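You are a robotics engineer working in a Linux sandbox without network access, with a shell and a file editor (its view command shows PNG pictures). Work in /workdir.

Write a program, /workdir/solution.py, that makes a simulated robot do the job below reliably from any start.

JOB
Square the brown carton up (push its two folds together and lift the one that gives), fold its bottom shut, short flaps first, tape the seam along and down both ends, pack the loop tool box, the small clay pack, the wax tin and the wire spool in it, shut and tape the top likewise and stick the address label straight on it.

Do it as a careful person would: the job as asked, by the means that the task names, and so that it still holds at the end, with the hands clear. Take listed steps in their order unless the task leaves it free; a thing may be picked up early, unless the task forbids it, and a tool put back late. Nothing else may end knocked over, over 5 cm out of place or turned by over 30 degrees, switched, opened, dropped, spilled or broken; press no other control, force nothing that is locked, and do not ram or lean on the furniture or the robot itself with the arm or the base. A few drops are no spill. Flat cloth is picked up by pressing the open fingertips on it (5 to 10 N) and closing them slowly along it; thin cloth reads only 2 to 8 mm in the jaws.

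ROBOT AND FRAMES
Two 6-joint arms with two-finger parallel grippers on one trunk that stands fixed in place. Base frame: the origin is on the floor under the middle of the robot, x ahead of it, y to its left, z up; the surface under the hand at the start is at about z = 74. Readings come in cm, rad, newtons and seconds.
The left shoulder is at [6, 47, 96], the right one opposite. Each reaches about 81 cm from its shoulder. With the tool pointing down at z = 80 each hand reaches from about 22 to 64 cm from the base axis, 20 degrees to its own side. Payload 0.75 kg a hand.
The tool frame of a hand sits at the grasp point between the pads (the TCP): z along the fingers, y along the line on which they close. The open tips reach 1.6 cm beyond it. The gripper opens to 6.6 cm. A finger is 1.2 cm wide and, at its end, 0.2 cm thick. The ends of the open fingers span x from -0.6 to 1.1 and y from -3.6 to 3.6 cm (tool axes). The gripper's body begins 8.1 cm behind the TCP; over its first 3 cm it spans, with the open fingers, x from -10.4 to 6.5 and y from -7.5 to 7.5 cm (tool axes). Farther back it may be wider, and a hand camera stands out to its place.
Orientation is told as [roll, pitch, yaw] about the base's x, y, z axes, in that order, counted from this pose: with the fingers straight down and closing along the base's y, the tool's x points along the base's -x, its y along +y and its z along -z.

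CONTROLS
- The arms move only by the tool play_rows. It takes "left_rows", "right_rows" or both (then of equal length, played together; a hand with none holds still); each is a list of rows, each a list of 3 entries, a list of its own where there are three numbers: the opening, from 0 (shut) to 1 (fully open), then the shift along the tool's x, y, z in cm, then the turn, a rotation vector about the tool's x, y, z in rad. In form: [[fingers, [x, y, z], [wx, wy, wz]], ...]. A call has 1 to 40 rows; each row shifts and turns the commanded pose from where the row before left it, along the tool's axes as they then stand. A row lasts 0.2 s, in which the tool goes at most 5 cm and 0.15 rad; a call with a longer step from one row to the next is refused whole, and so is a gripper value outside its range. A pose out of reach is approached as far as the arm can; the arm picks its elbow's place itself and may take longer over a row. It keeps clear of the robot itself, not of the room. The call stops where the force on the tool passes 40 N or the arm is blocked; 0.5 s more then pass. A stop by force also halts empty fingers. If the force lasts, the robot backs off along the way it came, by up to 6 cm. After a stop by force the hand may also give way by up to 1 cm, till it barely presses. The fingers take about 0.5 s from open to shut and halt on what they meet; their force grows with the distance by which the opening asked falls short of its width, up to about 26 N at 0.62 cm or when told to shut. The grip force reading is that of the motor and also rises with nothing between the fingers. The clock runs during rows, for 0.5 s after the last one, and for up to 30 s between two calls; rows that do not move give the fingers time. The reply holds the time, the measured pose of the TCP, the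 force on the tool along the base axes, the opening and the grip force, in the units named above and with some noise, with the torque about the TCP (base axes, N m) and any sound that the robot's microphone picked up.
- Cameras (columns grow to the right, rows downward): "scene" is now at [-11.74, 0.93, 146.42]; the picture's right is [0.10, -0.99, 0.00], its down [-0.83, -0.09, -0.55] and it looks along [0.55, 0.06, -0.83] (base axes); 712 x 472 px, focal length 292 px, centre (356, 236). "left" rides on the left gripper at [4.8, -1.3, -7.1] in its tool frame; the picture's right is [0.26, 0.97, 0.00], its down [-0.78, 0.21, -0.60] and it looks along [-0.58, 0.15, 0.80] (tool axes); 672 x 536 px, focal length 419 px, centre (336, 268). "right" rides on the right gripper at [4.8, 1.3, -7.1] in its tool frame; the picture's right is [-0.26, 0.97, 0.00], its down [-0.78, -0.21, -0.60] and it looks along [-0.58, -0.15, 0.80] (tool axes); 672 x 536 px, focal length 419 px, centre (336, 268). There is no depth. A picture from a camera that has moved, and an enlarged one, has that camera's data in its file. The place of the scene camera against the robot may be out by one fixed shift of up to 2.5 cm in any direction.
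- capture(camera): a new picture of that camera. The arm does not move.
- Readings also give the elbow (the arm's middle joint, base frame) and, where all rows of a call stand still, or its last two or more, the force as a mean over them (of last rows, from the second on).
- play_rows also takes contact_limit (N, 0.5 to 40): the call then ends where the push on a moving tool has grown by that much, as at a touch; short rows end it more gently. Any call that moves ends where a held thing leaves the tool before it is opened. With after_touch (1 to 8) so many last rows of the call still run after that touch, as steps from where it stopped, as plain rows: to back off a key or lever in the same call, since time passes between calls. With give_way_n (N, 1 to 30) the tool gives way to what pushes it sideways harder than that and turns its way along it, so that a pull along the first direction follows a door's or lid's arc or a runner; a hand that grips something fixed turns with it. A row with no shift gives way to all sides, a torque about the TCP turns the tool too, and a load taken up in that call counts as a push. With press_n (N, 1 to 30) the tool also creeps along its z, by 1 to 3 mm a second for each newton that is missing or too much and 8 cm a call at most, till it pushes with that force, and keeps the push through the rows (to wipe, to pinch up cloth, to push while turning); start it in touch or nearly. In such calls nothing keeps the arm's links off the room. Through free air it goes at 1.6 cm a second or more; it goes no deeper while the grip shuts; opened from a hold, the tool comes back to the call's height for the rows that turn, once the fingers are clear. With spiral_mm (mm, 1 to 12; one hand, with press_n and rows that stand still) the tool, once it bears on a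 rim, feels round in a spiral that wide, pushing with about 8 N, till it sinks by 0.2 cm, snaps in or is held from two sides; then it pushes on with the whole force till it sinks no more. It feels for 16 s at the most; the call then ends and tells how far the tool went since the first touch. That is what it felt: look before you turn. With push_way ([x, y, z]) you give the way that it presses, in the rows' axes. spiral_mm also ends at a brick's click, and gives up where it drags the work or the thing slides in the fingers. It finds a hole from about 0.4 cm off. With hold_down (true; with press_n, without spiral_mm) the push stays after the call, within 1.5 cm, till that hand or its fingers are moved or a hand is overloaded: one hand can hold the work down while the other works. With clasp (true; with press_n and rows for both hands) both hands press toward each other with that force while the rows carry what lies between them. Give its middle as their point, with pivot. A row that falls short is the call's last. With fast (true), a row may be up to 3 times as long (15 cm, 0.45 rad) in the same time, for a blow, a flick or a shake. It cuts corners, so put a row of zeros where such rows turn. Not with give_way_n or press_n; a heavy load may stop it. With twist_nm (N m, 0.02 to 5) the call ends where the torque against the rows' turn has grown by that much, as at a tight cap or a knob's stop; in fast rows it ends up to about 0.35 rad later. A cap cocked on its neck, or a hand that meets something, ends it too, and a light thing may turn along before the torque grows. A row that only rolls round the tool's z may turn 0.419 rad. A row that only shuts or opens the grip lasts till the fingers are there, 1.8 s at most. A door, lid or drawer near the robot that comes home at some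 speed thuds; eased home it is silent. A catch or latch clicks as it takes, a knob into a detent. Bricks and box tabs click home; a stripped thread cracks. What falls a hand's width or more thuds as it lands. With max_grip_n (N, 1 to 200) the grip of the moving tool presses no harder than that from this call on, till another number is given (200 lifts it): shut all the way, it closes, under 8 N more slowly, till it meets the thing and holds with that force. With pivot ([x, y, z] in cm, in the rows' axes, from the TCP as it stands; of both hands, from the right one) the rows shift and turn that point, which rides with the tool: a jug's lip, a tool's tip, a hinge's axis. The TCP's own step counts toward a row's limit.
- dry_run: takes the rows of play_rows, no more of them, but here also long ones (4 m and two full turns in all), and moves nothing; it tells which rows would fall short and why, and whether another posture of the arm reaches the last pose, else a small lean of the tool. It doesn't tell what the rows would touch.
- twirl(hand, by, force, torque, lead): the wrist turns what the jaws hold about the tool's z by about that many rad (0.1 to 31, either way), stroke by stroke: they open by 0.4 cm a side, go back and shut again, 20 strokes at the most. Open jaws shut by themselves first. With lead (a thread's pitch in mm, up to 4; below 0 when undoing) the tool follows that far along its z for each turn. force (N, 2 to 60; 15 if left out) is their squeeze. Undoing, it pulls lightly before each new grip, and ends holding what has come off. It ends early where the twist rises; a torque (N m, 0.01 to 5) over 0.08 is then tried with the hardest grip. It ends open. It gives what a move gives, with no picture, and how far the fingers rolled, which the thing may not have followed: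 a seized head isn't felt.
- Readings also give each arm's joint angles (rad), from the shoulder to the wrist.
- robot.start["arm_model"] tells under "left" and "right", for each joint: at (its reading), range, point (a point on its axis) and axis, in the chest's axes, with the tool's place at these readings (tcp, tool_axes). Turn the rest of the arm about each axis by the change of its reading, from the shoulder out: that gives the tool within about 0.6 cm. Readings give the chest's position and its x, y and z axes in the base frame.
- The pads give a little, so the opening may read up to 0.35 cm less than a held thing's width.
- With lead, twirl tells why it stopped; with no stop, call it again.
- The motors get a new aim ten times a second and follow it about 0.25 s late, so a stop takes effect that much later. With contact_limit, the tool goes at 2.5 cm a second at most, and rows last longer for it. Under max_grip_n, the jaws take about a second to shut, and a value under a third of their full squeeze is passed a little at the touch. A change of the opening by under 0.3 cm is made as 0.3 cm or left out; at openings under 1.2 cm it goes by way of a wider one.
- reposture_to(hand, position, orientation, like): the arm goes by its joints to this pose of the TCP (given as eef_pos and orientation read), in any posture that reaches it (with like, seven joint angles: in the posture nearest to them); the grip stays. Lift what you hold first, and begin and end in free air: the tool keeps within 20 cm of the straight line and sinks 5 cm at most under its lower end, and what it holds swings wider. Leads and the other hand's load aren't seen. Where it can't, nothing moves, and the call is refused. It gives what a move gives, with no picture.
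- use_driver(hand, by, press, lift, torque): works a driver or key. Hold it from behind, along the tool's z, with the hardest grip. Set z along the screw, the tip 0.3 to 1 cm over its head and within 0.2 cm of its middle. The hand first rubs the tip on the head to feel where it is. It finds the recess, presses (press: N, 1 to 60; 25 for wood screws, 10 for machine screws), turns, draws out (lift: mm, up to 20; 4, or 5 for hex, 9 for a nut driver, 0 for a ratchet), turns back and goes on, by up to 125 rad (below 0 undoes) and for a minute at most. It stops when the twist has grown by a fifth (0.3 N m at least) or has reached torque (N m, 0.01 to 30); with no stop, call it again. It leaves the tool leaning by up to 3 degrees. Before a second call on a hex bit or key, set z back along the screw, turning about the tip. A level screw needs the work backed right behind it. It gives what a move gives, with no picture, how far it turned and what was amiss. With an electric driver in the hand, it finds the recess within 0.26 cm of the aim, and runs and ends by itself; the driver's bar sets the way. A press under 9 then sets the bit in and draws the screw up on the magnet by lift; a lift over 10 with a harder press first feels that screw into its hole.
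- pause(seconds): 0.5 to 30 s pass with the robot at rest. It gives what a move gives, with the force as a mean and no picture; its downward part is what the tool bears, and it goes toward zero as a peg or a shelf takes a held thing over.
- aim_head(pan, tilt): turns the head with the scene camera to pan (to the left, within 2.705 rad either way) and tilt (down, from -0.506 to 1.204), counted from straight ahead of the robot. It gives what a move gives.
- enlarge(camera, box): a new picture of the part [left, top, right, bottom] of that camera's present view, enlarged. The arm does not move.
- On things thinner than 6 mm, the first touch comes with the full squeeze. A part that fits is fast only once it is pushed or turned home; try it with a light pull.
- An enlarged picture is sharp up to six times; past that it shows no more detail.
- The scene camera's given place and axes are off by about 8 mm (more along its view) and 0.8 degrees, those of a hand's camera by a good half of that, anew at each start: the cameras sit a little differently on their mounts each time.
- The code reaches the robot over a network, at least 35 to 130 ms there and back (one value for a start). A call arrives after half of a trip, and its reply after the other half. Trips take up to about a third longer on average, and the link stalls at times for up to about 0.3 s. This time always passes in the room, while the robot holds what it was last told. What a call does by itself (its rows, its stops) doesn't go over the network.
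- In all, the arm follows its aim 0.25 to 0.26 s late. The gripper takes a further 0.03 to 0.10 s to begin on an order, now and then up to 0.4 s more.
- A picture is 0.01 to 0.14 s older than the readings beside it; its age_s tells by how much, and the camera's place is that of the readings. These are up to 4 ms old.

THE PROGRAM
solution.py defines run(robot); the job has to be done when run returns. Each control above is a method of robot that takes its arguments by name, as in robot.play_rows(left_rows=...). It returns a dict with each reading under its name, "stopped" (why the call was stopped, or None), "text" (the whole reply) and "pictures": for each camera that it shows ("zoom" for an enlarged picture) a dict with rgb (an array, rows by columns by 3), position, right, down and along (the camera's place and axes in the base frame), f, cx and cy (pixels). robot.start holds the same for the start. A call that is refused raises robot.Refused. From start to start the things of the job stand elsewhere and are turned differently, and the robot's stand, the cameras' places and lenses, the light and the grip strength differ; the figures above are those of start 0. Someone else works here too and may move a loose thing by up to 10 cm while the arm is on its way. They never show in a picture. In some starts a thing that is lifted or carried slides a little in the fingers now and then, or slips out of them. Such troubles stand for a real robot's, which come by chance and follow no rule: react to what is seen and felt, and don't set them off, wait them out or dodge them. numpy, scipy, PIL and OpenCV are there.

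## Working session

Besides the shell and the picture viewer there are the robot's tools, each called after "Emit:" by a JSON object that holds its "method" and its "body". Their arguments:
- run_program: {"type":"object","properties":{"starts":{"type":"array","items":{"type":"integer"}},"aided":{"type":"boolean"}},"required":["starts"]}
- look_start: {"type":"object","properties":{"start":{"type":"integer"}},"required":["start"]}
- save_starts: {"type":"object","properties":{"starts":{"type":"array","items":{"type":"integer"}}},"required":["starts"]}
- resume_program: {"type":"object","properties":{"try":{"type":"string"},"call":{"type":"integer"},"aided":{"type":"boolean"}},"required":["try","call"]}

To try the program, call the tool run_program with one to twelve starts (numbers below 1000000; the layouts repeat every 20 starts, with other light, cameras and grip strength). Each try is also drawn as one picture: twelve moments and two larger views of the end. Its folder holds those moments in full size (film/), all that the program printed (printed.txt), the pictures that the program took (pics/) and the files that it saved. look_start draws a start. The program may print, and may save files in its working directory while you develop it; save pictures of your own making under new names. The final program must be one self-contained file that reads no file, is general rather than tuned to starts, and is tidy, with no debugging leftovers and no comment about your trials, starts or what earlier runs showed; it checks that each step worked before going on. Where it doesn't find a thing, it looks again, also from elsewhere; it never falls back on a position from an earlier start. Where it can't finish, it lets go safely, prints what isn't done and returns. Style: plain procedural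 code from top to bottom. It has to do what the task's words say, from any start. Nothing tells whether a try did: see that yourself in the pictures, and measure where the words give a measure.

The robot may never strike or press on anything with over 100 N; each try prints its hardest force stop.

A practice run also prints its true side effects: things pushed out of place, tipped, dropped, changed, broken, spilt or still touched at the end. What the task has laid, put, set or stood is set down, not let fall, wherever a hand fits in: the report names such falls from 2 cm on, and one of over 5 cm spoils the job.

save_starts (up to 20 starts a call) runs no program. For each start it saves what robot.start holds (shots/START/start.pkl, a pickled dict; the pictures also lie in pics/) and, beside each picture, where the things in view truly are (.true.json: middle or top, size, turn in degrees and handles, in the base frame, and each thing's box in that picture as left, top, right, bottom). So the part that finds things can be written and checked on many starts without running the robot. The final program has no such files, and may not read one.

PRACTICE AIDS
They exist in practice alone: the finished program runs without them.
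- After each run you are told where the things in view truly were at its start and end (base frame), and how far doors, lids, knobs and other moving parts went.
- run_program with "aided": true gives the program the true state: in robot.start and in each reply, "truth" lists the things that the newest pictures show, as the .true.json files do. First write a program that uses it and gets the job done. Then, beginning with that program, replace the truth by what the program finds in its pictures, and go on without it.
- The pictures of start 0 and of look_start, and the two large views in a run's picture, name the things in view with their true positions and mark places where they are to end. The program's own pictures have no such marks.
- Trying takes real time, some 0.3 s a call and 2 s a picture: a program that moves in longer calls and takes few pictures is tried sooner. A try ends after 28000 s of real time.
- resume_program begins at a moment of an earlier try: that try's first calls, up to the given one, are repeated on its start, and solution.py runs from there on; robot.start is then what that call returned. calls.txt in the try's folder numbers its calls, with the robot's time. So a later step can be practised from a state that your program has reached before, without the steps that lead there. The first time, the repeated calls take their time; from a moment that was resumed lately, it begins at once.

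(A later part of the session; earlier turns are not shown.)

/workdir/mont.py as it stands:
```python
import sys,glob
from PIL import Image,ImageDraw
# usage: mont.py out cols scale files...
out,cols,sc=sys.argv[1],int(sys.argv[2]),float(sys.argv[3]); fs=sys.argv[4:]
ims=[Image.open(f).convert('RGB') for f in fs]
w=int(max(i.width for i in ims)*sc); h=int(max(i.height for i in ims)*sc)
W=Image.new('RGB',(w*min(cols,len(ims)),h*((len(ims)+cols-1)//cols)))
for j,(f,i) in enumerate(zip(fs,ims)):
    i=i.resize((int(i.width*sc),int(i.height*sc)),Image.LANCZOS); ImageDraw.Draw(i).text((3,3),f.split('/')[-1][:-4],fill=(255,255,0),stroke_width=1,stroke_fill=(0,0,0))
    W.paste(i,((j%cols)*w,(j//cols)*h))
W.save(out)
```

View /workdir/v/ver0.png

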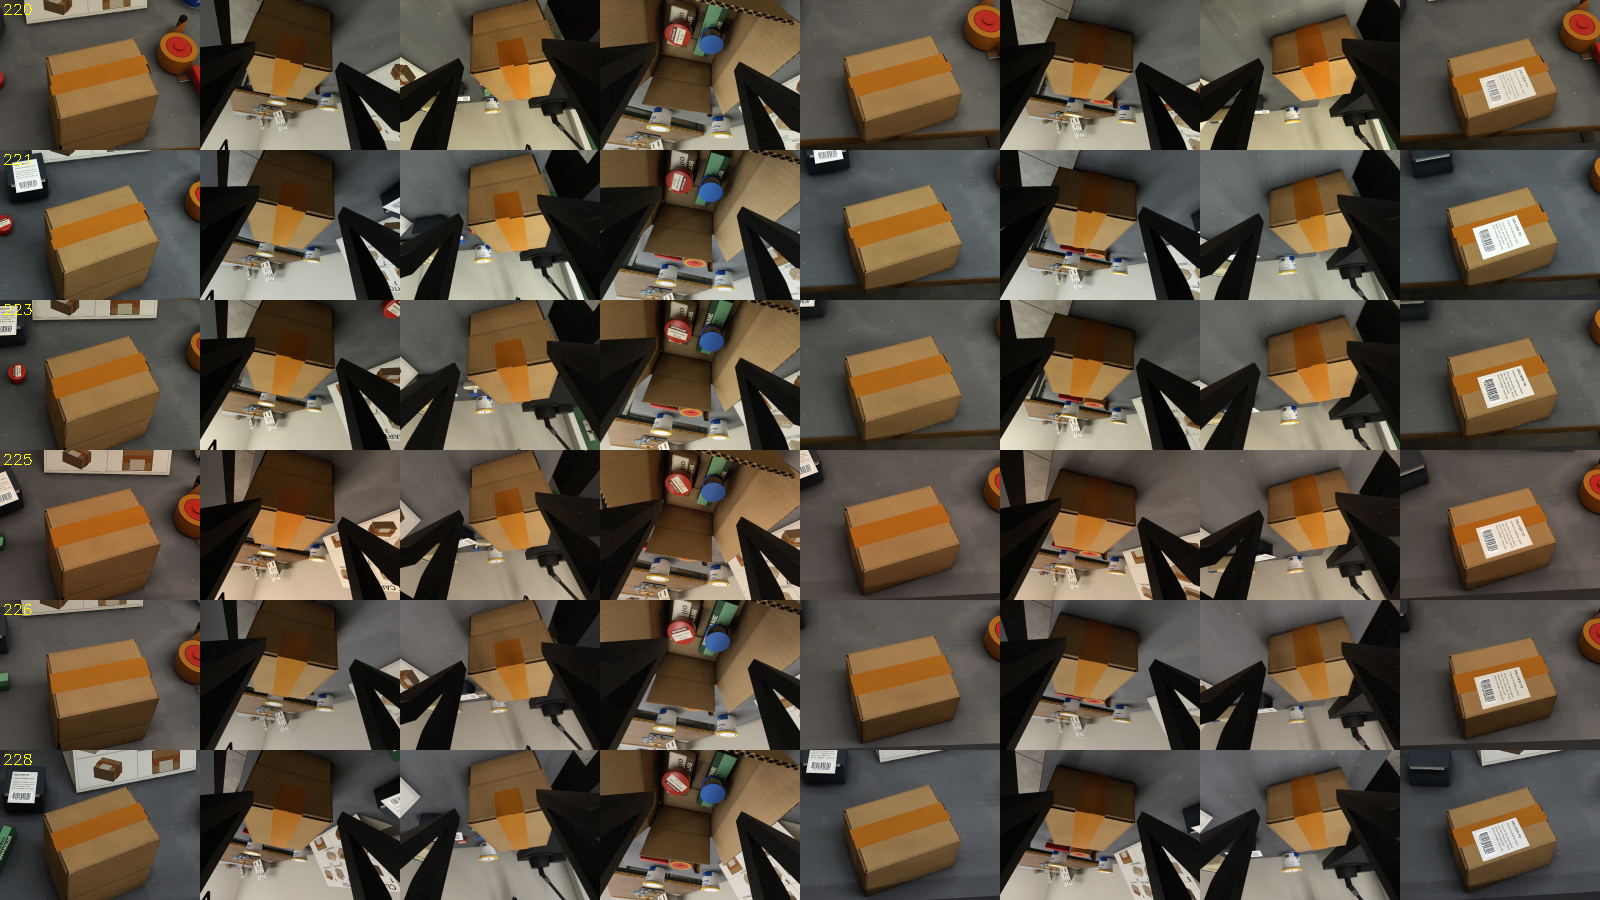

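View /workdir/v/ver1.png

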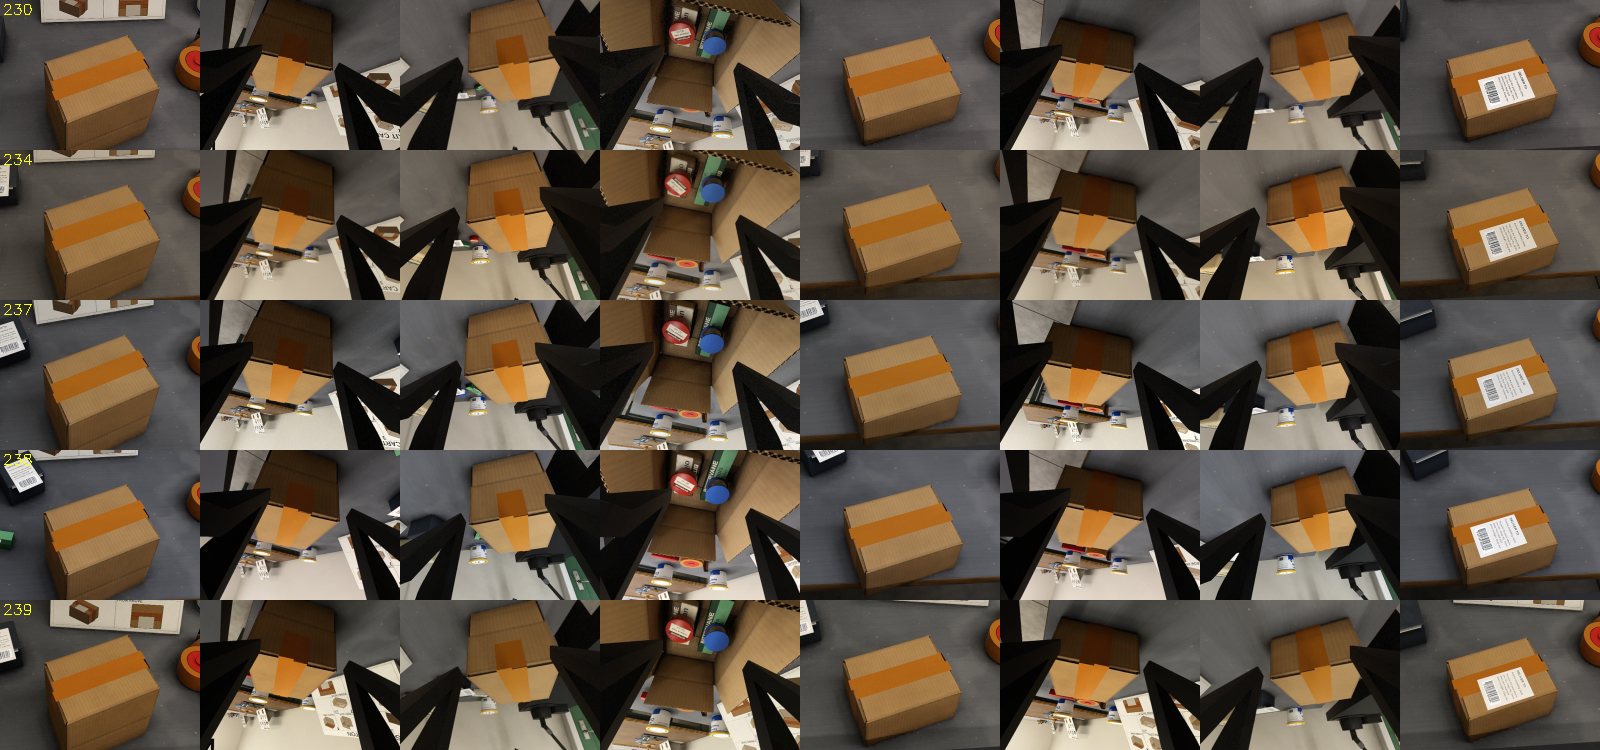

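View /workdir/runs/139_start236/film.png

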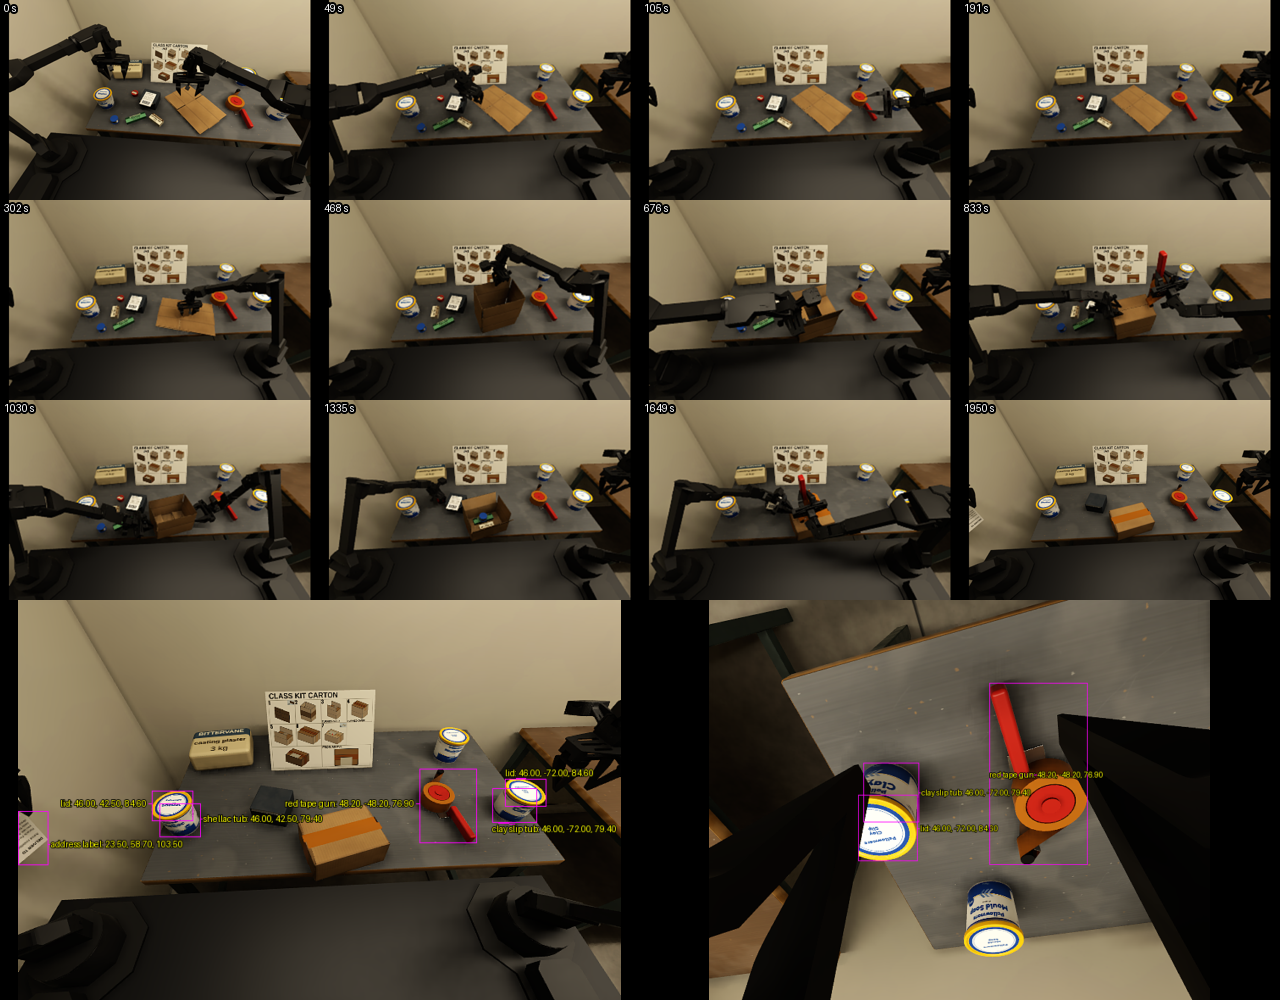

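```bash
cd /workdir; grep -n "label" dev/*.py | grep -v "^dev/mock" | head -80; echo; tail -110 runs/139_start236/calls.txt | cut -c1-200
```

```text
dev/back.py:83:# ---------------------------------------------------------------- the label
dev/back.py:85:def on_label(point, yaw, pitch, skew):
dev/back.py:86:    """The pose with the jaws flat on a point of the label, which runs on toward yaw and down by pitch."""
dev/back.py:90:def at_label(skew, back=0, up=0, ahead=0):
dev/back.py:91:    """The pose for pinching the label's free end, with the hand skewed in its plane; or so far off it."""
dev/back.py:92:    place = S['things']['label'][:3]
dev/back.py:94:    return on_label(placed(point, place), place[2], 14, skew)
dev/back.py:97:def label_skew():
dev/back.py:98:    """The least skew at which the hand comes to the label clear of all else."""
dev/back.py:100:        path = [at_label(skew), at_label(skew, 3, 0.5), at_label(skew, 4, 4.5), at_label(skew, 0, 11, 2)]
dev/back.py:101:        room = min(clearance(hull(*point, 0.35), others('label', 'feeder')) for point in path)
dev/back.py:108:def take_label(robot):
dev/back.py:109:    """Pinches the label's free end and peels it off upward."""
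dev/back.py:110:    look_for_label(robot)
dev/back.py:111:    S['skew'] = skew = label_skew()
dev/back.py:112:    rebend(robot, 'left', *at_label(skew, 6, 17), -1)
dev/back.py:114:    move(robot, 'left', *at_label(skew, 7, 11))
dev/back.py:115:    known = S['things']['label'][:2]
dev/back.py:116:    seen = spot_label(take(robot, 'left'), known, 12, LABEL[3], 0.15)
dev/back.py:118:        raise Mishap('the label is not where it was')
dev/back.py:119:    approach(robot, 'left', *at_label(skew, 3, 0.5), 0.35, 4 * UP)
dev/back.py:120:    move(robot, 'left', *at_label(skew), step=0.5)
dev/back.py:123:    hold('left', 'label')
dev/back.py:125:    move(robot, 'left', *at_label(skew, 0, 6.6, 1.8), step=0.4)
dev/back.py:130:def label_on_carton(robot, height=0):
dev/back.py:131:    """The place at which the head sees the label on the carton, or so high over it; or None."""
dev/back.py:134:    DEBUG(robot, 'label', shot)
dev/back.py:135:    return spot_label(shot, c, 7, c[2] + 0.2 - TABLE)
dev/back.py:143:def lay_label(robot):
dev/back.py:144:    """Lowers the label till its free end lies on the carton, pins that with the right hand, lets the other end go and dabs it down."""
dev/back.py:149:        return on_label(middle + along * u + height * UP, S['carton'][YAW] - 90, pitch * (1 - skew / 53), skew)
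dev/back.py:154:    if label_on_carton(robot, 4) is None:
dev/back.py:156:        raise Mishap('the label is not in the left hand')
dev/back.py:172:def put_label_on(robot):
dev/back.py:174:    if label_on_carton(robot) is None:
dev/back.py:176:        take_label(robot)
dev/back.py:177:        lay_label(robot)
dev/back.py:179:    return label_on_carton(robot) is not None
dev/back.py:182:def rub_label_down(robot):
dev/back.py:183:    """With the carton held, wipes along the label's middle and its edges; then checks that it lies straight."""
dev/back.py:185:    place = label_on_carton(robot)
dev/back.py:198:    place = label_on_carton(robot)
dev/back.py:211:    elif held == 'label':
dev/back.py:213:        lay_label(robot)
dev/back.py:261:         *shutting('top'), ('put the label on', put_label_on, 4), ('rub it down, straight', rub_label_down, 2), TIDY]
dev/back.py:270:    print('The carton is packed, taped and labelled.')
dev/fake.py:43:    def lab(r): frebend(r,'left',PARK['left'],DOWN,-1); stick_label(r,b)
dev/fake.py:44:    out['label']=trial(lab)
dev/front.py:11:def look_for_label(robot):
dev/front.py:12:    last = [(*S['things']['label'][:2], 12)] if 'label' in S['things'] else []
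dev/front.py:13:    look_for(robot, 'label', find_label, last + [(53, 16, 14), (48, 20, 24)])
dev/front.py:32:    look_for_label(robot)
dev/hooks.py:4:N={'loop tool box':'loop tool box','clay pack':'small clay pack','wire spool':'wire spool','wax tin':'wax tin','label':'address label','gun':'red tape gun'}
dev/hooks.py:15:        if 'tool' in shot or q<.6: save(shot,name,lambda im:t and cv2.polylines(im,[cv2.convexHull(project(shot,solid(t,7.5*(base=='label'))).astype(np.int32))],True,(255,255,0)))
dev/hooks.py:36:    elif tag=='label': save(a[0],'lab'); tr=T.get('address label'); k=T.get('brown carton'); log(n,'label true',tr and (tr['centre'],tr['yaw']),k and k['yaw'])
dev/hooks.py:37:    elif tag=='film': save(close_up(robot,a[0],16),'film'); tr=T.get('address label'); log(n,'film',tr and (tr['centre'],tr['yaw']))
dev/tthings.py:3:N={'loop tool box':'loop tool box','clay pack':'small clay pack','wire spool':'wire spool','wax tin':'wax tin','label':'address label'}
dev/tthings.py:9:    find_tub(p,(45,45),14); find_label(p,(52,15),16); flat=spot_flat(p); S['things']['carton']=(*flat,37,25,0,1.2); find_gun(p,(52,-45),14)
dev/vision.py:374:    hidden = [solid(np.add(thing, (0, 0, 0, 1, 1, 0.5 * (thing[5] > 0), 0.3)), 7 * (name == 'label'))
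dev/vision.py:381:    return in_sight(shot, ITEMS[name][1], ('left tub', 'label', 'roll', 'handle'))
dev/vision.py:398:def spot_label(shot, centre, radius, height, least=0.5):
dev/vision.py:399:    """The place of a label that lies level at a height over the table, or None."""
dev/vision.py:402:    DEBUG(None, 'note', 'label match', 100 * match, place)
dev/vision.py:406:def find_label(shot, centre, radius):
dev/vision.py:407:    place = spot_label(shot, centre, radius, LABEL[3])
dev/vision.py:409:        S['things'].update(label=(*place, *LABEL), feeder=(*beyond(place, 2), *FEEDER))
dev/vision.py:410:    DEBUG(None, 'item', 'label', 1, shot)
dev/vision.py:479:    _, labels, stats, _ = cv2.connectedComponentsWithStats(np.uint8(red > 0.25 * r + 5)[rows])
dev/vision.py:482:    handle = labels == 1 + stats[1:, cv2.CC_STAT_AREA].argmax()

929 1791.5 s enlarge
930 1792.4 s play_rows
931 1793.2 s play_rows
932 1793.3 s enlarge
933 1793.4 s enlarge
934 1793.5 s enlarge
935 1798.9 s play_rows
936 1799.9 s pause
937 1800.0 s capture
938 1805.2 s play_rows
939 1809.8 s play_rows
940 1810.9 s pause
941 1811.0 s capture
942 1815.6 s play_rows
943 1820.3 s play_rows
944 1821.4 s pause
945 1821.5 s capture
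946 1826.2 s play_rows
947 1827.2 s reposture_to
948 1827.9 s reposture_to
949 1828.7 s reposture_to
950 1829.5 s reposture_to
951 1830.7 s play_rows
952 1831.4 s play_rows
953 1832.2 s reposture_to
954 1833.0 s reposture_to
955 1833.8 s reposture_to
956 1834.6 s reposture_to
957 1835.8 s play_rows
958 1836.5 s play_rows
959 1837.3 s play_rows
960 1838.1 s play_rows
961 1838.2 s enlarge
962 1838.4 s enlarge
963 1839.3 s play_rows
964 1840.0 s play_rows
965 1840.1 s enlarge
966 1840.3 s enlarge
967 1840.4 s enlarge
968 1844.3 s play_rows
969 1845.3 s pause
970 1845.4 s capture
971 1849.2 s play_rows
972 1853.9 s play_rows
973 1855.0 s pause
974 1855.1 s capture
975 1859.7 s play_rows
976 1864.3 s play_rows
977 1865.4 s pause
978 1865.5 s capture
979 1870.1 s play_rows
980 1873.3 s reposture_to
981 1874.5 s play_rows
982 1875.6 s pause
983 1875.7 s capture
984 1876.5 s reposture_to
985 1877.3 s reposture_to
986 1878.1 s reposture_to
987 1878.9 s reposture_to
988 1880.1 s play_rows
989 1880.9 s play_rows
990 1881.7 s reposture_to
991 1882.5 s reposture_to
992 1883.2 s reposture_to
993 1884.0 s reposture_to
994 1885.2 s play_rows
995 1886.4 s play_rows
996 1888.0 s play_rows
997 1891.1 s reposture_to
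998 1891.9 s play_rows
999 1892.7 s play_rows
1000 1893.5 s play_rows
1001 1893.5 s enlarge
1002 1893.8 s enlarge
1003 1894.6 s play_rows
1004 1895.4 s play_rows
1005 1895.5 s enlarge
1006 1895.6 s enlarge
1007 1895.8 s enlarge
1008 1900.4 s play_rows
1009 1901.5 s pause
1010 1901.6 s capture
1011 1906.2 s play_rows
1012 1910.8 s play_rows
1013 1911.9 s pause
1014 1911.9 s capture
1015 1916.5 s play_rows
1016 1921.2 s play_rows
1017 1922.2 s pause
1018 1922.3 s capture
1019 1926.9 s play_rows
1020 1930.6 s reposture_to
1021 1931.8 s play_rows
1022 1932.9 s pause
1023 1933.0 s capture
1024 1933.8 s reposture_to
1025 1934.6 s reposture_to
1026 1935.4 s reposture_to
1027 1936.2 s reposture_to
1028 1937.3 s play_rows
1029 1938.1 s play_rows
1030 1938.9 s reposture_to
1031 1939.7 s reposture_to
1032 1940.5 s reposture_to
1033 1941.3 s reposture_to
1034 1942.5 s play_rows
1035 1943.7 s play_rows
1036 1945.2 s play_rows
1037 1948.9 s reposture_to
1038 1949.7 s play_rows
```

```bash
cd /workdir; ls runs/139_start236/pics/*.png | sort -t/ -k4 -n | tail -30; wc -l dev/*.py; cat build.py; cat v/stub.py; cat ed.py
```

```text
runs/139_start236/pics/952_zoom.png
runs/139_start236/pics/956_left.png
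runs/139_start236/pics/961_left.png
runs/139_start236/pics/975_zoom.png
runs/139_start236/pics/993_zoom.png
runs/139_start236/pics/994_zoom.png
runs/139_start236/pics/997_zoom.png
runs/139_start236/pics/998_zoom.png
runs/139_start236/pics/999_zoom.png
runs/139_start236/pics/1002_left.png
runs/139_start236/pics/1006_left.png
runs/139_start236/pics/1010_left.png
runs/139_start236/pics/1028_zoom.png
runs/139_start236/pics/1029_zoom.png
runs/139_start236/pics/1032_zoom.png
runs/139_start236/pics/1033_zoom.png
runs/139_start236/pics/1034_zoom.png
runs/139_start236/pics/1037_left.png
runs/139_start236/pics/1041_left.png
runs/139_start236/pics/1045_left.png
runs/139_start236/pics/1050_left.png
runs/139_start236/pics/1068_zoom.png
runs/139_start236/pics/1069_zoom.png
runs/139_start236/pics/1072_zoom.png
runs/139_start236/pics/1073_zoom.png
runs/139_start236/pics/1074_zoom.png
runs/139_start236/pics/1077_left.png
runs/139_start236/pics/1081_left.png
runs/139_start236/pics/1085_left.png
runs/139_start236/pics/1091_left.png
   270 dev/back.py
     9 dev/base0.py
    35 dev/dbg.py
   102 dev/exp_close.py
    49 dev/exp_gun1.py
    33 dev/exp_sq1.py
    56 dev/exp_stand.py
    87 dev/exp_tape.py
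    68 dev/exp_tape1.py
    51 dev/exp_tape2.py
    77 dev/exp_twist.py
    47 dev/fake.py
    63 dev/fitflat.py
    43 dev/fitjoint.py
    22 dev/fitk.py
   390 dev/front.py
    75 dev/hooks.py
   698 dev/job.py
    41 dev/kin.py
    34 dev/layouts.py
    34 dev/lib0.py
    70 dev/mock.py
   332 dev/motion.py
   161 dev/motion_old.py
   190 dev/see2.py
    20 dev/t1.py
    28 dev/t2.py
    16 dev/t3.py
    17 dev/tfit.py
    19 dev/tgun.py
    21 dev/tools.py
    12 dev/tthings.py
   598 dev/vision.py
  3768 total
import re,sys,ast
out=['''"""Squares a carton up, shuts and tapes its bottom, packs four items, shuts and tapes its top and labels it.

The arms and cameras are first calibrated on the flat carton. Every step is then checked in a picture or by the
readings and is tried again if it has not worked. Places are in cm in the base frame, forces in N and angles in
degrees, except for joint angles and rotation vectors, which are in rad.
"""''']
for m in ('motion','vision','job','front','back'):
    s=open(f'/workdir/dev/{m}.py').read()
    s=re.sub(r'^from (motion|vision|job|front) import \*\n','',s,flags=re.M)
    s=re.sub(r'^def DEBUG.*\n?','',s,flags=re.M)
    s=re.sub(r'^ *DEBUG\(.*\n','',s,flags=re.M)
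    out.append(s.strip('\n'))
text=out[0]+'\n'+'\n\n\n'.join(out[1:])+'\n'
text=re.sub(r'\n{4,}','\n\n\n',text)
assert 'DEBUG' not in text
tree=ast.parse(text)
names=[n.name for n in tree.body if isinstance(n,(ast.FunctionDef,ast.ClassDef))]+[x.id for n in tree.body if isinstance(n,ast.Assign) for t in n.targets for x in ast.walk(t) if isinstance(x,ast.Name)]
used={x.id for x in ast.walk(tree) if isinstance(x,ast.Name) and isinstance(x.ctx,ast.Load)}
print('unused',[n for n in names if n not in used],'twice',{n for n in names if names.count(n)>1},'lines',text.count('\n'),'longest',max(map(len,text.split('\n'))))
for f in ast.walk(tree):
    if isinstance(f,ast.FunctionDef):
        load={x.id for x in ast.walk(f) if isinstance(x,ast.Name) and isinstance(x.ctx,ast.Load)}
        un={x.id for x in ast.walk(f) if isinstance(x,ast.Name) and isinstance(x.ctx,ast.Store)}|{a.arg for a in f.args.args}
        if un-load-{'_'}: print('  unused in',f.name,un-load-{'_'})
open(sys.argv[1] if len(sys.argv)>1 else '/workdir/solution.py','w').write(text)
import sys; sys.path.insert(0,'/workdir/dev')
from hooks import *
def run(robot): drive(robot)
def sub(f,a,b,n=1):
    f='/workdir/dev/'+f+'.py'; s=open(f).read(); assert s.count(a)==n,(f,a,s.count(a)); open(f,'w').write(s.replace(a,b))
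def redef(f,name,text):
    import re
    f='/workdir/dev/'+f+'.py'; s=open(f).read(); a=s.index('\ndef '+name+'(')+1
    m=re.compile(r'\n\n\n(?=\S)').search(s,a); b=m.start()+1 if m else len(s)
    t=text.strip('\n')
    open(f,'w').write(s[:a]+t+'\n'+s[b:] if t else s[:a]+s[b+2:])
```

```bash
cd /workdir; cat dev/back.py; sed -n 1,40p dev/front.py; sed -n 360,425p dev/vision.py
```

```text
from front import *


# ---------------------------------------------------------------- packing
# For each item: how far beside the seam it goes, on what height it stands, the tool's tilt toward the middle and its colour in there.

PACKING = {'loop tool box': (3.2, 0, 14, 'green'), 'clay pack': (-3.2, 0, -14, 'pale'),
           'wire spool': (3, 2.6, 10, 'blue'), 'wax tin': (-3.2, 3.3, -10, 'red')}


def spread_flaps(robot):
    """Bends the long flaps so far outward that the hand fits between them."""
    look_at_carton(robot, *ALL_FLAPS)
    bend_long_flaps(robot, packing_station(), 4, -55)
    for hand in HANDS:
        let_go(robot, hand)
    look_at_carton(robot, *ALL_FLAPS)
    return S['carton'][[NEAR, FAR]].max() < -12


def put_in(robot, name, box):
    """Sets a held item down in the middle of the carton, where the short flaps will not sweep."""
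    (c, u, w), (aside, level, tilt, _), (offset, facing) = box, PACKING[name], in_hand(vec(0, 0, 0), *USUAL)

    def holding(along, height, share):
        R = turn(-np.radians(tilt * share) * u) @ axes(UP, x=u)
        floor = TABLE + 0.9 + level + share * ITEMS[name][0][1] / 2 * abs(cos_sin(tilt)[1])
        return vec(*c[:2], floor + height * (17.5 - level)) + along * u + aside * share * w + R @ (offset - TABLE * UP), R @ facing

    shift(robot, 'left', 10 * UP)
    path = [holding(*key) for key in through([(20, 1, 0), (10, 1, 0), (3, 1, 0), (0.5, 0.6, 0.3), (0, 0.35, 0.9), (0, 0.12, 1)], 4)]
    swing(robot, 'left', *holding(22, 1, 0))
    play(robot, {'left': path})
    settle(robot, 'left')
    DEBUG(robot, 'over', 'left', quiet=True)
    move(robot, 'left', *holding(0, 0, 1), step=0.5)
    DEBUG(robot, 'down', 'left')
    release(robot, name)
    withdraw(robot, 'left', 3, 0)
    play(robot, {'left': path[-6:3:-1]})


def over_carton(along):
    c, u, _ = box_at(S['carton'])
    return at(c + along * u + 10.5 * UP, leaning(u, 14, u))


def shows_inside(robot, name):
    """Looks into the carton from the left hand for a fair patch of an item's colour."""
    move(robot, 'left', *over_carton(7.5))
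    shot = take(robot, 'left')
    inside = solid((*S['carton'][:3], WIDTH - 1, LENGTH - 3, 0, 4), 4)
    share = covered(shot, np.float32(colours(shot)[PACKING[name][3]] > 0.5), [inside])[1]
    DEBUG(robot, 'packed', name, shot, share)
    return share > 0.025


def has_fallen_in(robot, name):
    """Whether an item that is missing from its place on the table lies in the carton."""
    if find_item(close_up(robot, vec(*item_place(name)[:2], TABLE + 2), 19), name, item_place(name), 13):
        return False
    swing(robot, 'left', *over_carton(22))
    inside = shows_inside(robot, name)
    park(robot, 'left')
    return inside


def pack(robot, name):
    """Packs an item. If shadow hides it in there, it must have been held to the last, and the carton must not have moved."""
    box = look_at_carton(robot, *ALL_FLAPS)
    if not has_fallen_in(robot, name):
        if best_grasp(name, item_place(name), [USUAL])[0] < 0:
            shift_item(robot, name)
            return False
        pick(robot, name, [USUAL])
        put_in(robot, name, box)
        if not shows_inside(robot, name) and np.linalg.norm(look_at_carton(robot, *ALL_FLAPS)[0] - box[0]) > 2:
            return False
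    del S['things'][name]
    return True


# ---------------------------------------------------------------- the label

def on_label(point, yaw, pitch, skew):
    """The pose with the jaws flat on a point of the label, which runs on toward yaw and down by pitch."""
    return at(point, rz(yaw) @ ry(pitch) @ rz(skew) @ axes([1, 0, 0], y=-UP))


def at_label(skew, back=0, up=0, ahead=0):
    """The pose for pinching the label's free end, with the hand skewed in its plane; or so far off it."""
    place = S['things']['label'][:3]
    point = vec(1.2 + skew / 130 - LABEL[0] / 2 + ahead, 0, LABEL[3] + up) - back * rz(skew)[:, 0]
    return on_label(placed(point, place), place[2], 14, skew)


def label_skew():
    """The least skew at which the hand comes to the label clear of all else."""
    def merit(skew):
        path = [at_label(skew), at_label(skew, 3, 0.5), at_label(skew, 4, 4.5), at_label(skew, 0, 11, 2)]
        room = min(clearance(hull(*point, 0.35), others('label', 'feeder')) for point in path)
        return min(room, 30 * ease('left', path, -1), 3) + skew / 100

    DEBUG(None, 'note', 'skews', [merit(skew) for skew in range(0, -46, -15)])
    return max(range(0, -46, -15), key=merit)


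def take_label(robot):
    """Pinches the label's free end and peels it off upward."""
    look_for_label(robot)
    S['skew'] = skew = label_skew()
    rebend(robot, 'left', *at_label(skew, 6, 17), -1)
    S['left']['grip'] = 1
    move(robot, 'left', *at_label(skew, 7, 11))
    known = S['things']['label'][:2]
    seen = spot_label(take(robot, 'left'), known, 12, LABEL[3], 0.15)
    if seen is None or np.linalg.norm(seen[:2] - known) > 2:
        raise Mishap('the label is not where it was')
    approach(robot, 'left', *at_label(skew, 3, 0.5), 0.35, 4 * UP)
    move(robot, 'left', *at_label(skew), step=0.5)
    settle(robot, 'left')
    DEBUG(robot, 'at', 'left')
    hold('left', 'label')
    grip(robot, 'left', 0, 4)
    move(robot, 'left', *at_label(skew, 0, 6.6, 1.8), step=0.4)
    shift(robot, 'left', 5 * UP, step=0.7)
    DEBUG(robot, 'off', 'left')


def label_on_carton(robot, height=0):
    """The place at which the head sees the label on the carton, or so high over it; or None."""
    c = box_at(S['carton'])[0] + height * UP
    shot = close_up(robot, c, 16)
    DEBUG(robot, 'label', shot)
    return spot_label(shot, c, 7, c[2] + 0.2 - TABLE)


def wiping(middle, along, height, gap, push):
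    u = box_at(S['carton'])[1]
    return *at(middle + along * u + height * UP, leaning(-u, 35, u)), max(AJAR, gap / 6.6), -push * UP


def lay_label(robot):
    """Lowers the label till its free end lies on the carton, pins that with the right hand, lets the other end go and dabs it down."""
    (c, u, w), skew = box_at(S['carton']), S['skew']
    middle = c - 3.1 * w - skew / 25 * u + 0.2 * UP

    def holding(along, height, pitch):
        return on_label(middle + along * u + height * UP, S['carton'][YAW] - 90, pitch * (1 - skew / 53), skew)

    swing(robot, 'left', *holding(10, 10, 8))
    move(robot, 'left', *holding(3.4, 6, 8))
    settle(robot, 'left')
    if label_on_carton(robot, 4) is None:
        hold('left', None)
        raise Mishap('the label is not in the left hand')
    play(robot, {'left': [holding(*key) for key in through([(3.4, 6, 8), (3.4, 3.6, 8), (3.9, 2.2, 12), (4.2, 1.3, 16)], 6)]})
    approach(robot, 'right', *wiping(middle, -4.2, 1.5, 0, 0)[:3], 7 * UP - 2 * u)
    keys = [(-4.2, 1.5, 0, 0), (-4.2, 0.3, 0, 0), (-4.2, 0.3, 0, 7)]
    play(robot, {'right': [wiping(middle, *key) for key in through(keys)]})
    DEBUG(robot, 'pinned', *HANDS)
    hold('left', None)
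    play(robot, {'left': [(*holding(*key), 0.2) for key in through([(4.2, 1.9, 16), (4.2, 1.9, 16), (7.5, 2.2, 16), (11, 6, 20)], 6)]})
    move(robot, 'left', *holding(16, 18, 10))
    park(robot, 'left')
    keys = keys[:0:-1]
    for along in (-1.5, 1.5):
        keys += [(along - 1.5, 2, 0, 0), (along, 1.2, 0, 0), (along, 0.3, 0, 4), (along, 0.3, 0, 0)]
    play(robot, {'right': [wiping(middle, *key) for key in through(keys + [(1.5, 7, 0, 0)])]})


def put_label_on(robot):
    bring_to_station(robot)
    if label_on_carton(robot) is None:
        S['things']['carton'] = (*S['carton'][:3], WIDTH + 1, LENGTH + 1, 0, WALL + 0.5)
        take_label(robot)
        lay_label(robot)
        park(robot, *HANDS)
    return label_on_carton(robot) is not None


def rub_label_down(robot):
    """With the carton held, wipes along the label's middle and its edges; then checks that it lies straight."""
    box = look_at_carton(robot)
    place = label_on_carton(robot)
    if place is None:
        return False
    middle, keys = vec(*place[:2], box[0][2] + 0.2), [(5, 2.5, 0, 0)]
    hold_far_flap(robot, box)
    approach(robot, 'right', *wiping(middle, *keys[0])[:3], 7 * UP - 2 * box[1])
    for gap in (0, 4.6):
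        stroke = [(along, 0.3, gap, 7) for along in (5, 2, -1.5, -5)]
        keys += [(5, 2.5, gap, 0), (5, 0.3, gap, 0), *stroke, (-5, 0.3, gap, 0), (-5, 2.5, gap, 0)]
    play(robot, {'right': [wiping(middle, *key) for key in through(keys)]})
    withdraw(robot, 'right', 6, 5)
    lift_left_hand(robot, box[2])
    look_at_carton(robot)
    place = label_on_carton(robot)
    return place is not None and abs((place[YAW] - S['carton'][YAW]) % 180 - 90) < 8


# ---------------------------------------------------------------- the job

def put_down(robot, hand):
    held = S[hand]['holds']
    if held == 'tape gun':
        lift_gun(robot, box_at(S['carton']))
        return_gun(robot)
    elif held == "gun's handle":
        lay_gun(robot)
    elif held == 'label':
        shift(robot, hand, 8 * UP)
        lay_label(robot)
    elif held in ITEMS:
        set_down(robot, held, *S['grasp'], 20)


def get_clear(robot, hand):
    hold(hand, None)
    grip(robot, hand, max(0.6, min(1, (width(hand) + 1) / 6.6)), 3, max_grip_n=200)
    if pose(hand)[0][2] < 104:
        withdraw(robot, hand, 5, 1)
        shift(robot, hand, max(0, 102 - S[hand]['aim'][0][2]) * UP)
    park(robot, hand)


def recover(robot):
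    """Puts down what the hands hold and takes them clear, the right one first."""
    for hand, action in product(HANDS[::-1], (put_down, get_clear)):
        for _ in range(3):
            for each in HANDS:
                anchor(robot, each)
                rest(each)
            with suppress(Mishap, robot.Refused):
                action(robot, hand)
                break


def persist(robot, what, step, tries):
    """Repeats a step till its check passes."""
    for S['attempt'] in range(tries):
        try:
            if step(robot):
                return True
        except (Mishap, robot.Refused) as trouble:
            print(f'While trying to {what}: {trouble}')
            DEBUG(robot, 'mishap', trouble)
            recover(robot)
    return False


def shutting(end):
    return [(f"fold the {end}'s short flaps", fold_short_flaps, 3), (f"fold the {end}'s long flaps", fold_long_flaps, 3),
            (f'tape the {end}', tape_seam, 7)]


TIDY = ('leave the tape gun lying in its place', tidy_gun, 7)
STEPS = [('calibrate on the flat carton', get_bearings, 6), ('find the things', survey, 2), ('make room', make_room, 12),
         ('square the carton up', square_up, 9), ('stand it up', stand_up, 3), *shutting('bottom'), TIDY, ('turn it over', turn_over, 6),
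         ('spread its long flaps', spread_flaps, 3), *[(f'pack the {name}', partial(pack, name=name), 6) for name in PACKING],
         *shutting('top'), ('put the label on', put_label_on, 4), ('rub it down, straight', rub_label_down, 2), TIDY]


def run(robot):
    begin(robot)
    for k, step in enumerate(STEPS):
        if not persist(robot, *step):
            print('Not done:', '; '.join(what for what, _, _ in STEPS[k:]))
            return
    print('The carton is packed, taped and labelled.')
from job import *


# ---------------------------------------------------------------- surveying the table

def look_for_item(robot, name):
    last = [(*S['things'][name][:2], 13)] if name in S['things'] else []
    look_for(robot, name, lambda shot, *where: find_item(shot, name, *where), last + [(43, 21, 23), (42, 45, 22), (42, -20, 22)])


def look_for_label(robot):
    last = [(*S['things']['label'][:2], 12)] if 'label' in S['things'] else []
    look_for(robot, 'label', find_label, last + [(53, 16, 14), (48, 20, 24)])


def note_flat(place):
    S['flat'], S['things']['carton'] = place, (*place, LENGTH + WIDTH, WALL + 2 * FLAP, 0, 1.2)


def get_bearings(robot):
    note_flat(calibrate(robot))
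    S['overview'] = take(robot, 'scene')
    S['edge'] = table_edge(S['overview'])
    S['station'] = vec(np.clip(S['edge'] + 6.5, 33.5, 37), -10.4, 13.5)
    return True


def survey(robot):
    look_for_gun(robot)
    S['gun home'] = S['gun']
    find_tub(close_up(robot, vec(46, -68, TABLE + 6), 20), 'right tub', (46, -69), 14)
    look_for_label(robot)
    shot = close_up(robot, vec(45, 25, TABLE), 29)
    find_tub(shot, 'left tub', (46, 45), 14)
    for name in ITEMS:
        if not find_item(shot, name, (43, 21), 23):
            look_for_item(robot, name)
    plan_room()
    return True

        inside, ring = (out < 0) & (out > -hollow), (out > 0.7) & (out < 3)
        match = cv2.filter2D(np.nan_to_num(view, nan=-0.3), -1, (inside / inside.sum() - ring / ring.sum()) / 2)
        match = match[reach:-reach, reach:-reach]
        k = np.unravel_index(match.argmax(), match.shape)
        found.append((match[k], vec(*grid[reach:, reach:][k][:2], yaw)))
    return max(found, key=first)


def fit_solids(shot, image, solids, guess, turns=True):
    return climb(lambda x: covered(shot, image, solids(x))[0], guess, vec(1, 1, 6 * turns), 4)[0]


def in_sight(shot, colour, names):
    """A colour, made neutral where the carton or some other things may hide it."""
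    hidden = [solid(np.add(thing, (0, 0, 0, 1, 1, 0.5 * (thing[5] > 0), 0.3)), 7 * (name == 'label'))
              for name, thing in S['things'].items() if name in names]
    hidden += [solid(S['things']['carton'])] if S['stance'] == 'lying' else list(carton_corners(S['carton'], S['stance']))
    return paint(shot, colours(shot)[colour].copy(), hidden, -0.1)


def item_colour(shot, name):
    return in_sight(shot, ITEMS[name][1], ('left tub', 'label', 'roll', 'handle'))


def find_item(shot, name, centre, radius):
    def parts(place):
        return [solid((*place, *size), foot)]

    (size, _, foot), image = ITEMS[name], item_colour(shot, name)
    match, place = spot(shot, image, size, TABLE + 0.7 * size[3] + 0.3 * foot, centre, radius)
    place = fit_solids(shot, image, parts, place, not size[2])
    found = match > 0.42 and covered(shot, image, parts(place))[1] > 0.2 and place[0] > S['edge'] - 0.5
    if found:
        S['things'][name] = (*place, *size)
    DEBUG(None, 'item', name, match, shot, covered(shot, image, parts(place))[1])
    return found


def spot_label(shot, centre, radius, height, least=0.5):
    """The place of a label that lies level at a height over the table, or None."""
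    white = colours(shot)['white']
    match, place = spot(shot, white, LABEL, TABLE + height, centre, radius)
    DEBUG(None, 'note', 'label match', 100 * match, place)
    return fit_solids(shot, white, lambda x: [solid((*x, *LABEL[:3], height), height)], place) if match > least else None


def find_label(shot, centre, radius):
    place = spot_label(shot, centre, radius, LABEL[3])
    if place is not None:
        S['things'].update(label=(*place, *LABEL), feeder=(*beyond(place, 2), *FEEDER))
    DEBUG(None, 'item', 'label', 1, shot)
    return place is not None


def find_tub(shot, name, centre, radius):
    match, place = spot(shot, colours(shot)['yellow'], TUB, TABLE + TUB[3], centre, radius, hollow=1)
    DEBUG(None, 'note', name, 100 * match, place)
    if match > 0.25:
        S['things'][name] = (*place, *TUB)


def table_edge(shot):
    """The x of the table's front edge: its brown rim, or the robot's own deck where that hides it."""
    view, grid = plan_view(shot, colours(shot)['brown'], TABLE, (28, 15), 30)
    brown = np.nanpercentile(view[44:76], 35, axis=1)
    return grid[44 + brown.argmax(), 0, 0] + 1 if brown.max() > 0 else 22
```

```bash
cd /workdir; ls runs/139_start236/pics/*.png | xargs -n1 basename | sort -n | tail -42 | tr '\n' ' '; sed -n '880,932p' runs/139_start236/calls.txt | tr '\n' ';'; cat dev/hooks.py
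```

```text
873_right.png 884_right.png 909_right.png 927_right.png 934_zoom.png 935_zoom.png 938_left.png 942_right.png 946_zoom.png 947_zoom.png 950_zoom.png 951_zoom.png 952_zoom.png 956_left.png 961_left.png 975_zoom.png 993_zoom.png 994_zoom.png 997_zoom.png 998_zoom.png 999_zoom.png 1002_left.png 1006_left.png 1010_left.png 1028_zoom.png 1029_zoom.png 1032_zoom.png 1033_zoom.png 1034_zoom.png 1037_left.png 1041_left.png 1045_left.png 1050_left.png 1068_zoom.png 1069_zoom.png 1072_zoom.png 1073_zoom.png 1074_zoom.png 1077_left.png 1081_left.png 1085_left.png 1091_left.png 880 1730.3 s play_rows;881 1731.0 s play_rows;882 1731.1 s enlarge;883 1731.4 s enlarge;884 1732.2 s play_rows;885 1733.0 s play_rows;886 1733.0 s enlarge;887 1733.2 s enlarge;888 1733.3 s enlarge;889 1738.5 s play_rows;890 1739.5 s pause;891 1739.6 s capture;892 1744.6 s play_rows;893 1748.5 s reposture_to;894 1749.6 s play_rows;895 1750.7 s pause;896 1750.8 s capture;897 1752.5 s play_rows;898 1753.7 s play_rows;899 1754.7 s play_rows;900 1755.7 s play_rows;901 1757.6 s play_rows;902 1759.2 s play_rows;903 1763.4 s play_rows;904 1765.6 s play_rows;905 1768.6 s play_rows;906 1770.0 s play_rows;907 1770.9 s play_rows;908 1771.9 s play_rows;909 1772.9 s play_rows;910 1773.0 s enlarge;911 1773.8 s reposture_to;912 1774.7 s reposture_to;913 1775.4 s reposture_to;914 1776.2 s reposture_to;915 1777.4 s play_rows;916 1778.2 s play_rows;917 1778.9 s reposture_to;918 1779.7 s reposture_to;919 1780.5 s reposture_to;920 1781.3 s reposture_to;921 1782.5 s play_rows;922 1783.7 s play_rows;923 1785.5 s play_rows;924 1788.8 s reposture_to;925 1789.6 s play_rows;926 1790.4 s play_rows;927 1791.1 s play_rows;928 1791.2 s enlarge;929 1791.5 s enlarge;930 1792.4 s play_rows;931 1793.2 s play_rows;932 1793.3 s enlarge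;from dbg import *
import vision,job,front,back
from back import *
N={'loop tool box':'loop tool box','clay pack':'small clay pack','wire spool':'wire spool','wax tin':'wax tin','label':'address label','gun':'red tape gun'}
RB=[None]
def save(shot,tag,draw=lambda im:0):
    name=f'{RB[0].n:04d}_{tag}'.replace(' ','')
    keep({k:v for k,v in shot.items() if k!='colours'},name); im=shot['rgb'][:,:,::-1].copy(); draw(im)
    os.makedirs('o',exist_ok=True); cv2.imwrite(f'o/{name}.jpg',im)
def DEBUG(robot,tag,*a,**k):
    robot=RB[0]; n=f'[{robot.n}]'
    if tag=='item':
        name,q,shot,*more=a; base=name.replace(' there',''); t=S['things'].get('handle' if base=='gun' else base); tr=T.get(N[base])
        log(n,name,f'{q:.2f}',*[f'{x:.2f}' for x in more],t and vec(*t[:3]).round(1),tr and t and ('err',(vec(*t[:2])-tr['centre'][:2]).round(1),round((t[2]-tr['yaw']+45)%90-45)))
        if 'tool' in shot or q<.6: save(shot,name,lambda im:t and cv2.polylines(im,[cv2.convexHull(project(shot,solid(t,7.5*(base=='label'))).astype(np.int32))],True,(255,255,0)))
    elif tag=='carton':
        s,e,b,shot=a; d={''.join(w[0] for w in m[13:].replace(' flap','').split()):round(t['now']) for m,t in T.items() if 'now' in t and 'carton' in m}
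        log(n,'carton',s.round(1),f'{e:.2f} {b:.2f}',' '.join(f'{k}{v}' for k,v in d.items() if k[1]!='w' or k=='lw'))
        save(shot,'carton',lambda im:[cv2.circle(im,(int(u),int(v)),1,(255,255,0),-1) for u,v in carton_edges(shot,carton_panels(s,S.get('stance','lying')))[0]])
    elif tag in('grasp','goal','note'): log(n,tag,*[np.round(x,1) if not isinstance(x,str) else x for x in a])
    elif tag=='packed': save(a[1],'packed'); log('packed',a[0],round(a[2],3),{n:round(covered(a[1],np.float32(colours(a[1])[v[3]]>.5),[solid((*S['carton'][:3],14,19,0,4),4)])[1],3) for n,v in PACKING.items()},T.get(N[a[0]],{}).get('centre'))
    elif tag=='gun':
        m,shots,fits=a; x,sc=max(fits,key=lambda f:f[1]); place,stn=x[:3],x[3:].round(); p,R=gun_pose(place,*stn); tr=T.get('red tape gun')
        log(n,'gun',f'{m:.2f}',stn,place.round(1),'next',round(max([f[1] for f in fits if f[0][4]!=stn[1] or abs(f[0][3]-stn[0])>20],default=0)/(sc+1e-6),2),*(('err',(p+R@vec(-4.68,1.57,-.6)-tr['centre']).round(1),tr['yaw'],tr.get('tilt')) if tr else ()))
        for shot in shots: save(shot,'gun'+'SH'['tool' in shot],lambda im:[cv2.polylines(im,[cv2.convexHull(np.clip(project(shot,p+part@R.T),-3000,3000).astype(np.int32))],True,(255,255,0)) for part in GUN])
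    elif tag=='gunfilm':
        if S.get('gunfilm'): save(close_up(robot,vec(50,-45,TABLE+14),26),'film')
    elif tag=='lay':
        if S.get('gunfilm'):
            log('   lay',pose('right')[0].round(0),'e',(pose('right')[0]-S['right']['aim'][0]).round(1),'F',force('right').round(0),width('right'))
            if S['gun stance'][1]==90 and (S['right']['aim'][0][2]<88 or 95<S['right']['aim'][0][2]<98): save(close_up(robot,vec(50,-45,TABLE+14),26),'film')
    elif tag=='tint':
        shot,points,across,v=a; log(n,'note tint',v.round(1)); shot['pts']=(points,across)
        save(shot,'tint',lambda im:[cv2.circle(im,(int(u),int(v)),2,(255,255,0),-1) for o in(-1.2,0,1.2) for u,v in project(shot,points+o*across)])
    elif tag=='picture': save(a[0],'pic')
    elif tag=='label': save(a[0],'lab'); tr=T.get('address label'); k=T.get('brown carton'); log(n,'label true',tr and (tr['centre'],tr['yaw']),k and k['yaw'])
    elif tag=='film': save(close_up(robot,a[0],16),'film'); tr=T.get('address label'); log(n,'film',tr and (tr['centre'],tr['yaw']))
    elif tag=='mishap':
        log(n,'MISHAP',a[0]); st(n+' at',*HANDS); log('where',' < '.join(f'{f.name}:{f.lineno}' for f in traceback.extract_tb(a[0].__traceback__)[:0:-1] if f.name not in('play','send','move','shift','g')))
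        if 'overview' in S: save(close_up(robot,vec(40,0,TABLE+8),34),'mishap')
    elif tag=='tape':
        r=roller_place(box_at(S['carton']),0); r=roller_place(box_at(S['carton']),pried()*(-1 if r[0]>15 and r[2]<0 else 1))
        log(n,'tape',a[0] if isinstance(a[0],str) else a[0][:3].round(1),'r',r.round(1),'F',force('right').round(0),'L',force('left').round(0),'w',width('right'),'q',joints('right').round(1),S['read']['right_grasp_force'])
        if S.get('film'):
            c,u,w=box_at(S['carton']); save(take(robot,'right'),'g'); save(close_up(robot,c+r[0]*u-11*u+4*UP,16),'t'); g=T.get('red tape gun'); k=T.get('brown carton inside')
            if g and k: log('   true gun',(np.array([u,w,UP])@(vec(*g['centre'])-c)+vec(11.35,0,0)).round(1),g['yaw'],'carton',(np.array([u,w,UP])@(vec(*k['top'])-c)).round(1),k['yaw'],'roll',(np.array([u,w,UP])@(pose('right')[0]+pose('right')[1]@SLANT.T@ROLL-c)+vec(11.35,0,0)).round(1),'handle',g.get('handles') and (np.array([u,w,UP])@(vec(*g['handles'][0])-c)+vec(11.35,0,0)).round(1),'tilt',g.get('tilt'),'tcp',(np.array([u,w,UP])@(pose('right')[0]-c)+vec(11.35,0,0)).round(1))

    elif tag=='width': log('width',width(a[0])) if abs(width(a[0])-.3)>.12 else 0
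    elif k.get('quiet'): pass
    else: st(f'{n} {tag}',*a) if a else None
vision.DEBUG=job.DEBUG=front.DEBUG=back.DEBUG=DEBUG
def drive(robot,steps=None,until=99,count=99,again=False,**more):
    steps=steps or STEPS; first_step=0
    if robot.start.get('time_s',1)!=0:
        cks=[(int(k),pickle.load(open(f'/workdir/runs/{src}/ck_{k}.pkl','rb'))) for src,k,*_ in map(str.split,open('/workdir/resume.txt').read().strip().split('\n'))]
        k,(n,state,t,tt)=min(cks,key=lambda c:abs(c[1][1]['read']['time_s']-robot.start['time_s'])); first_step=k+1-again
        robot=Counter(robot,n); S.clear(); S.update(state,heard=[]); T.update(t); TT.update(tt)
    else:
        robot=Counter(robot); begin(robot); T.update({t['name']:t for t in robot.start.get('truth',[])}); TT.update(T)
        S['variant']=int(robot.start['left_eef_pos'][0]*100)%2
    RB[0]=robot; S.update(more); until=min(until,first_step+count-1)
    try:
        for k,step in list(enumerate(steps))[first_step:until+1]:
            S['step']=k; ok=persist(robot,*step)
            pickle.dump((robot.n,S,T,TT),open(f'ck_{k}.pkl','wb')); pickle.dump(REC,open('rec.pkl','wb'))
            log('==','done' if ok else 'FAILED',k,step[0],'tries',S['attempt']+1,'call',robot.n,'t',S['read']['time_s'],*(('gun',TT['red tape gun']['centre'][:2],TT['red tape gun']['yaw']) if k in(1,7,17) and 'red tape gun' in TT else ()))
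            if not ok: print('FAILED',step[0]); break
    except Exception:
        log(traceback.format_exc()); print('EXC',traceback.format_exc()[-300:])
def drop(robot):
    rng=np.random.default_rng(int(S['read']['time_s']*10)); take_gun(robot); box=box_at(S['carton'])
    if rng.random()<.7:
        path=line(S['right']['aim'],roller_pose(box,*[(-8,7,-8),(-5,-5,-32)][rng.integers(2)])[:2]); play(robot,{'right':path[:rng.integers(1,len(path)+1)]})
    hold('right',None); grip(robot,'right',1,4); recover(robot); log('dropped'); return True
DROP=('drop',drop,2)
```

```bash
cd /workdir; P=runs/139_start236/pics; python3 mont.py v/a.png 3 0.8 $P/951_zoom.png $P/956_left.png $P/961_left.png $P/975_zoom.png $P/993_zoom.png $P/1002_left.png; cat $P/975_zoom.json | head -40; ls runs/139_start236
```

```text
{"position": [-10.55, -0.52, 147.72], "right": [-0.0509, -0.9987, 0.0], "down": [-0.7501, 0.0382, -0.6602], "along": [0.6594, -0.0336, -0.7511], "f": 1076.3, "cx": 259.1, "cy": 137.4, "age_s": 0.034}calls.txt
film
film.png
pics
printed.txt
solution.py
```

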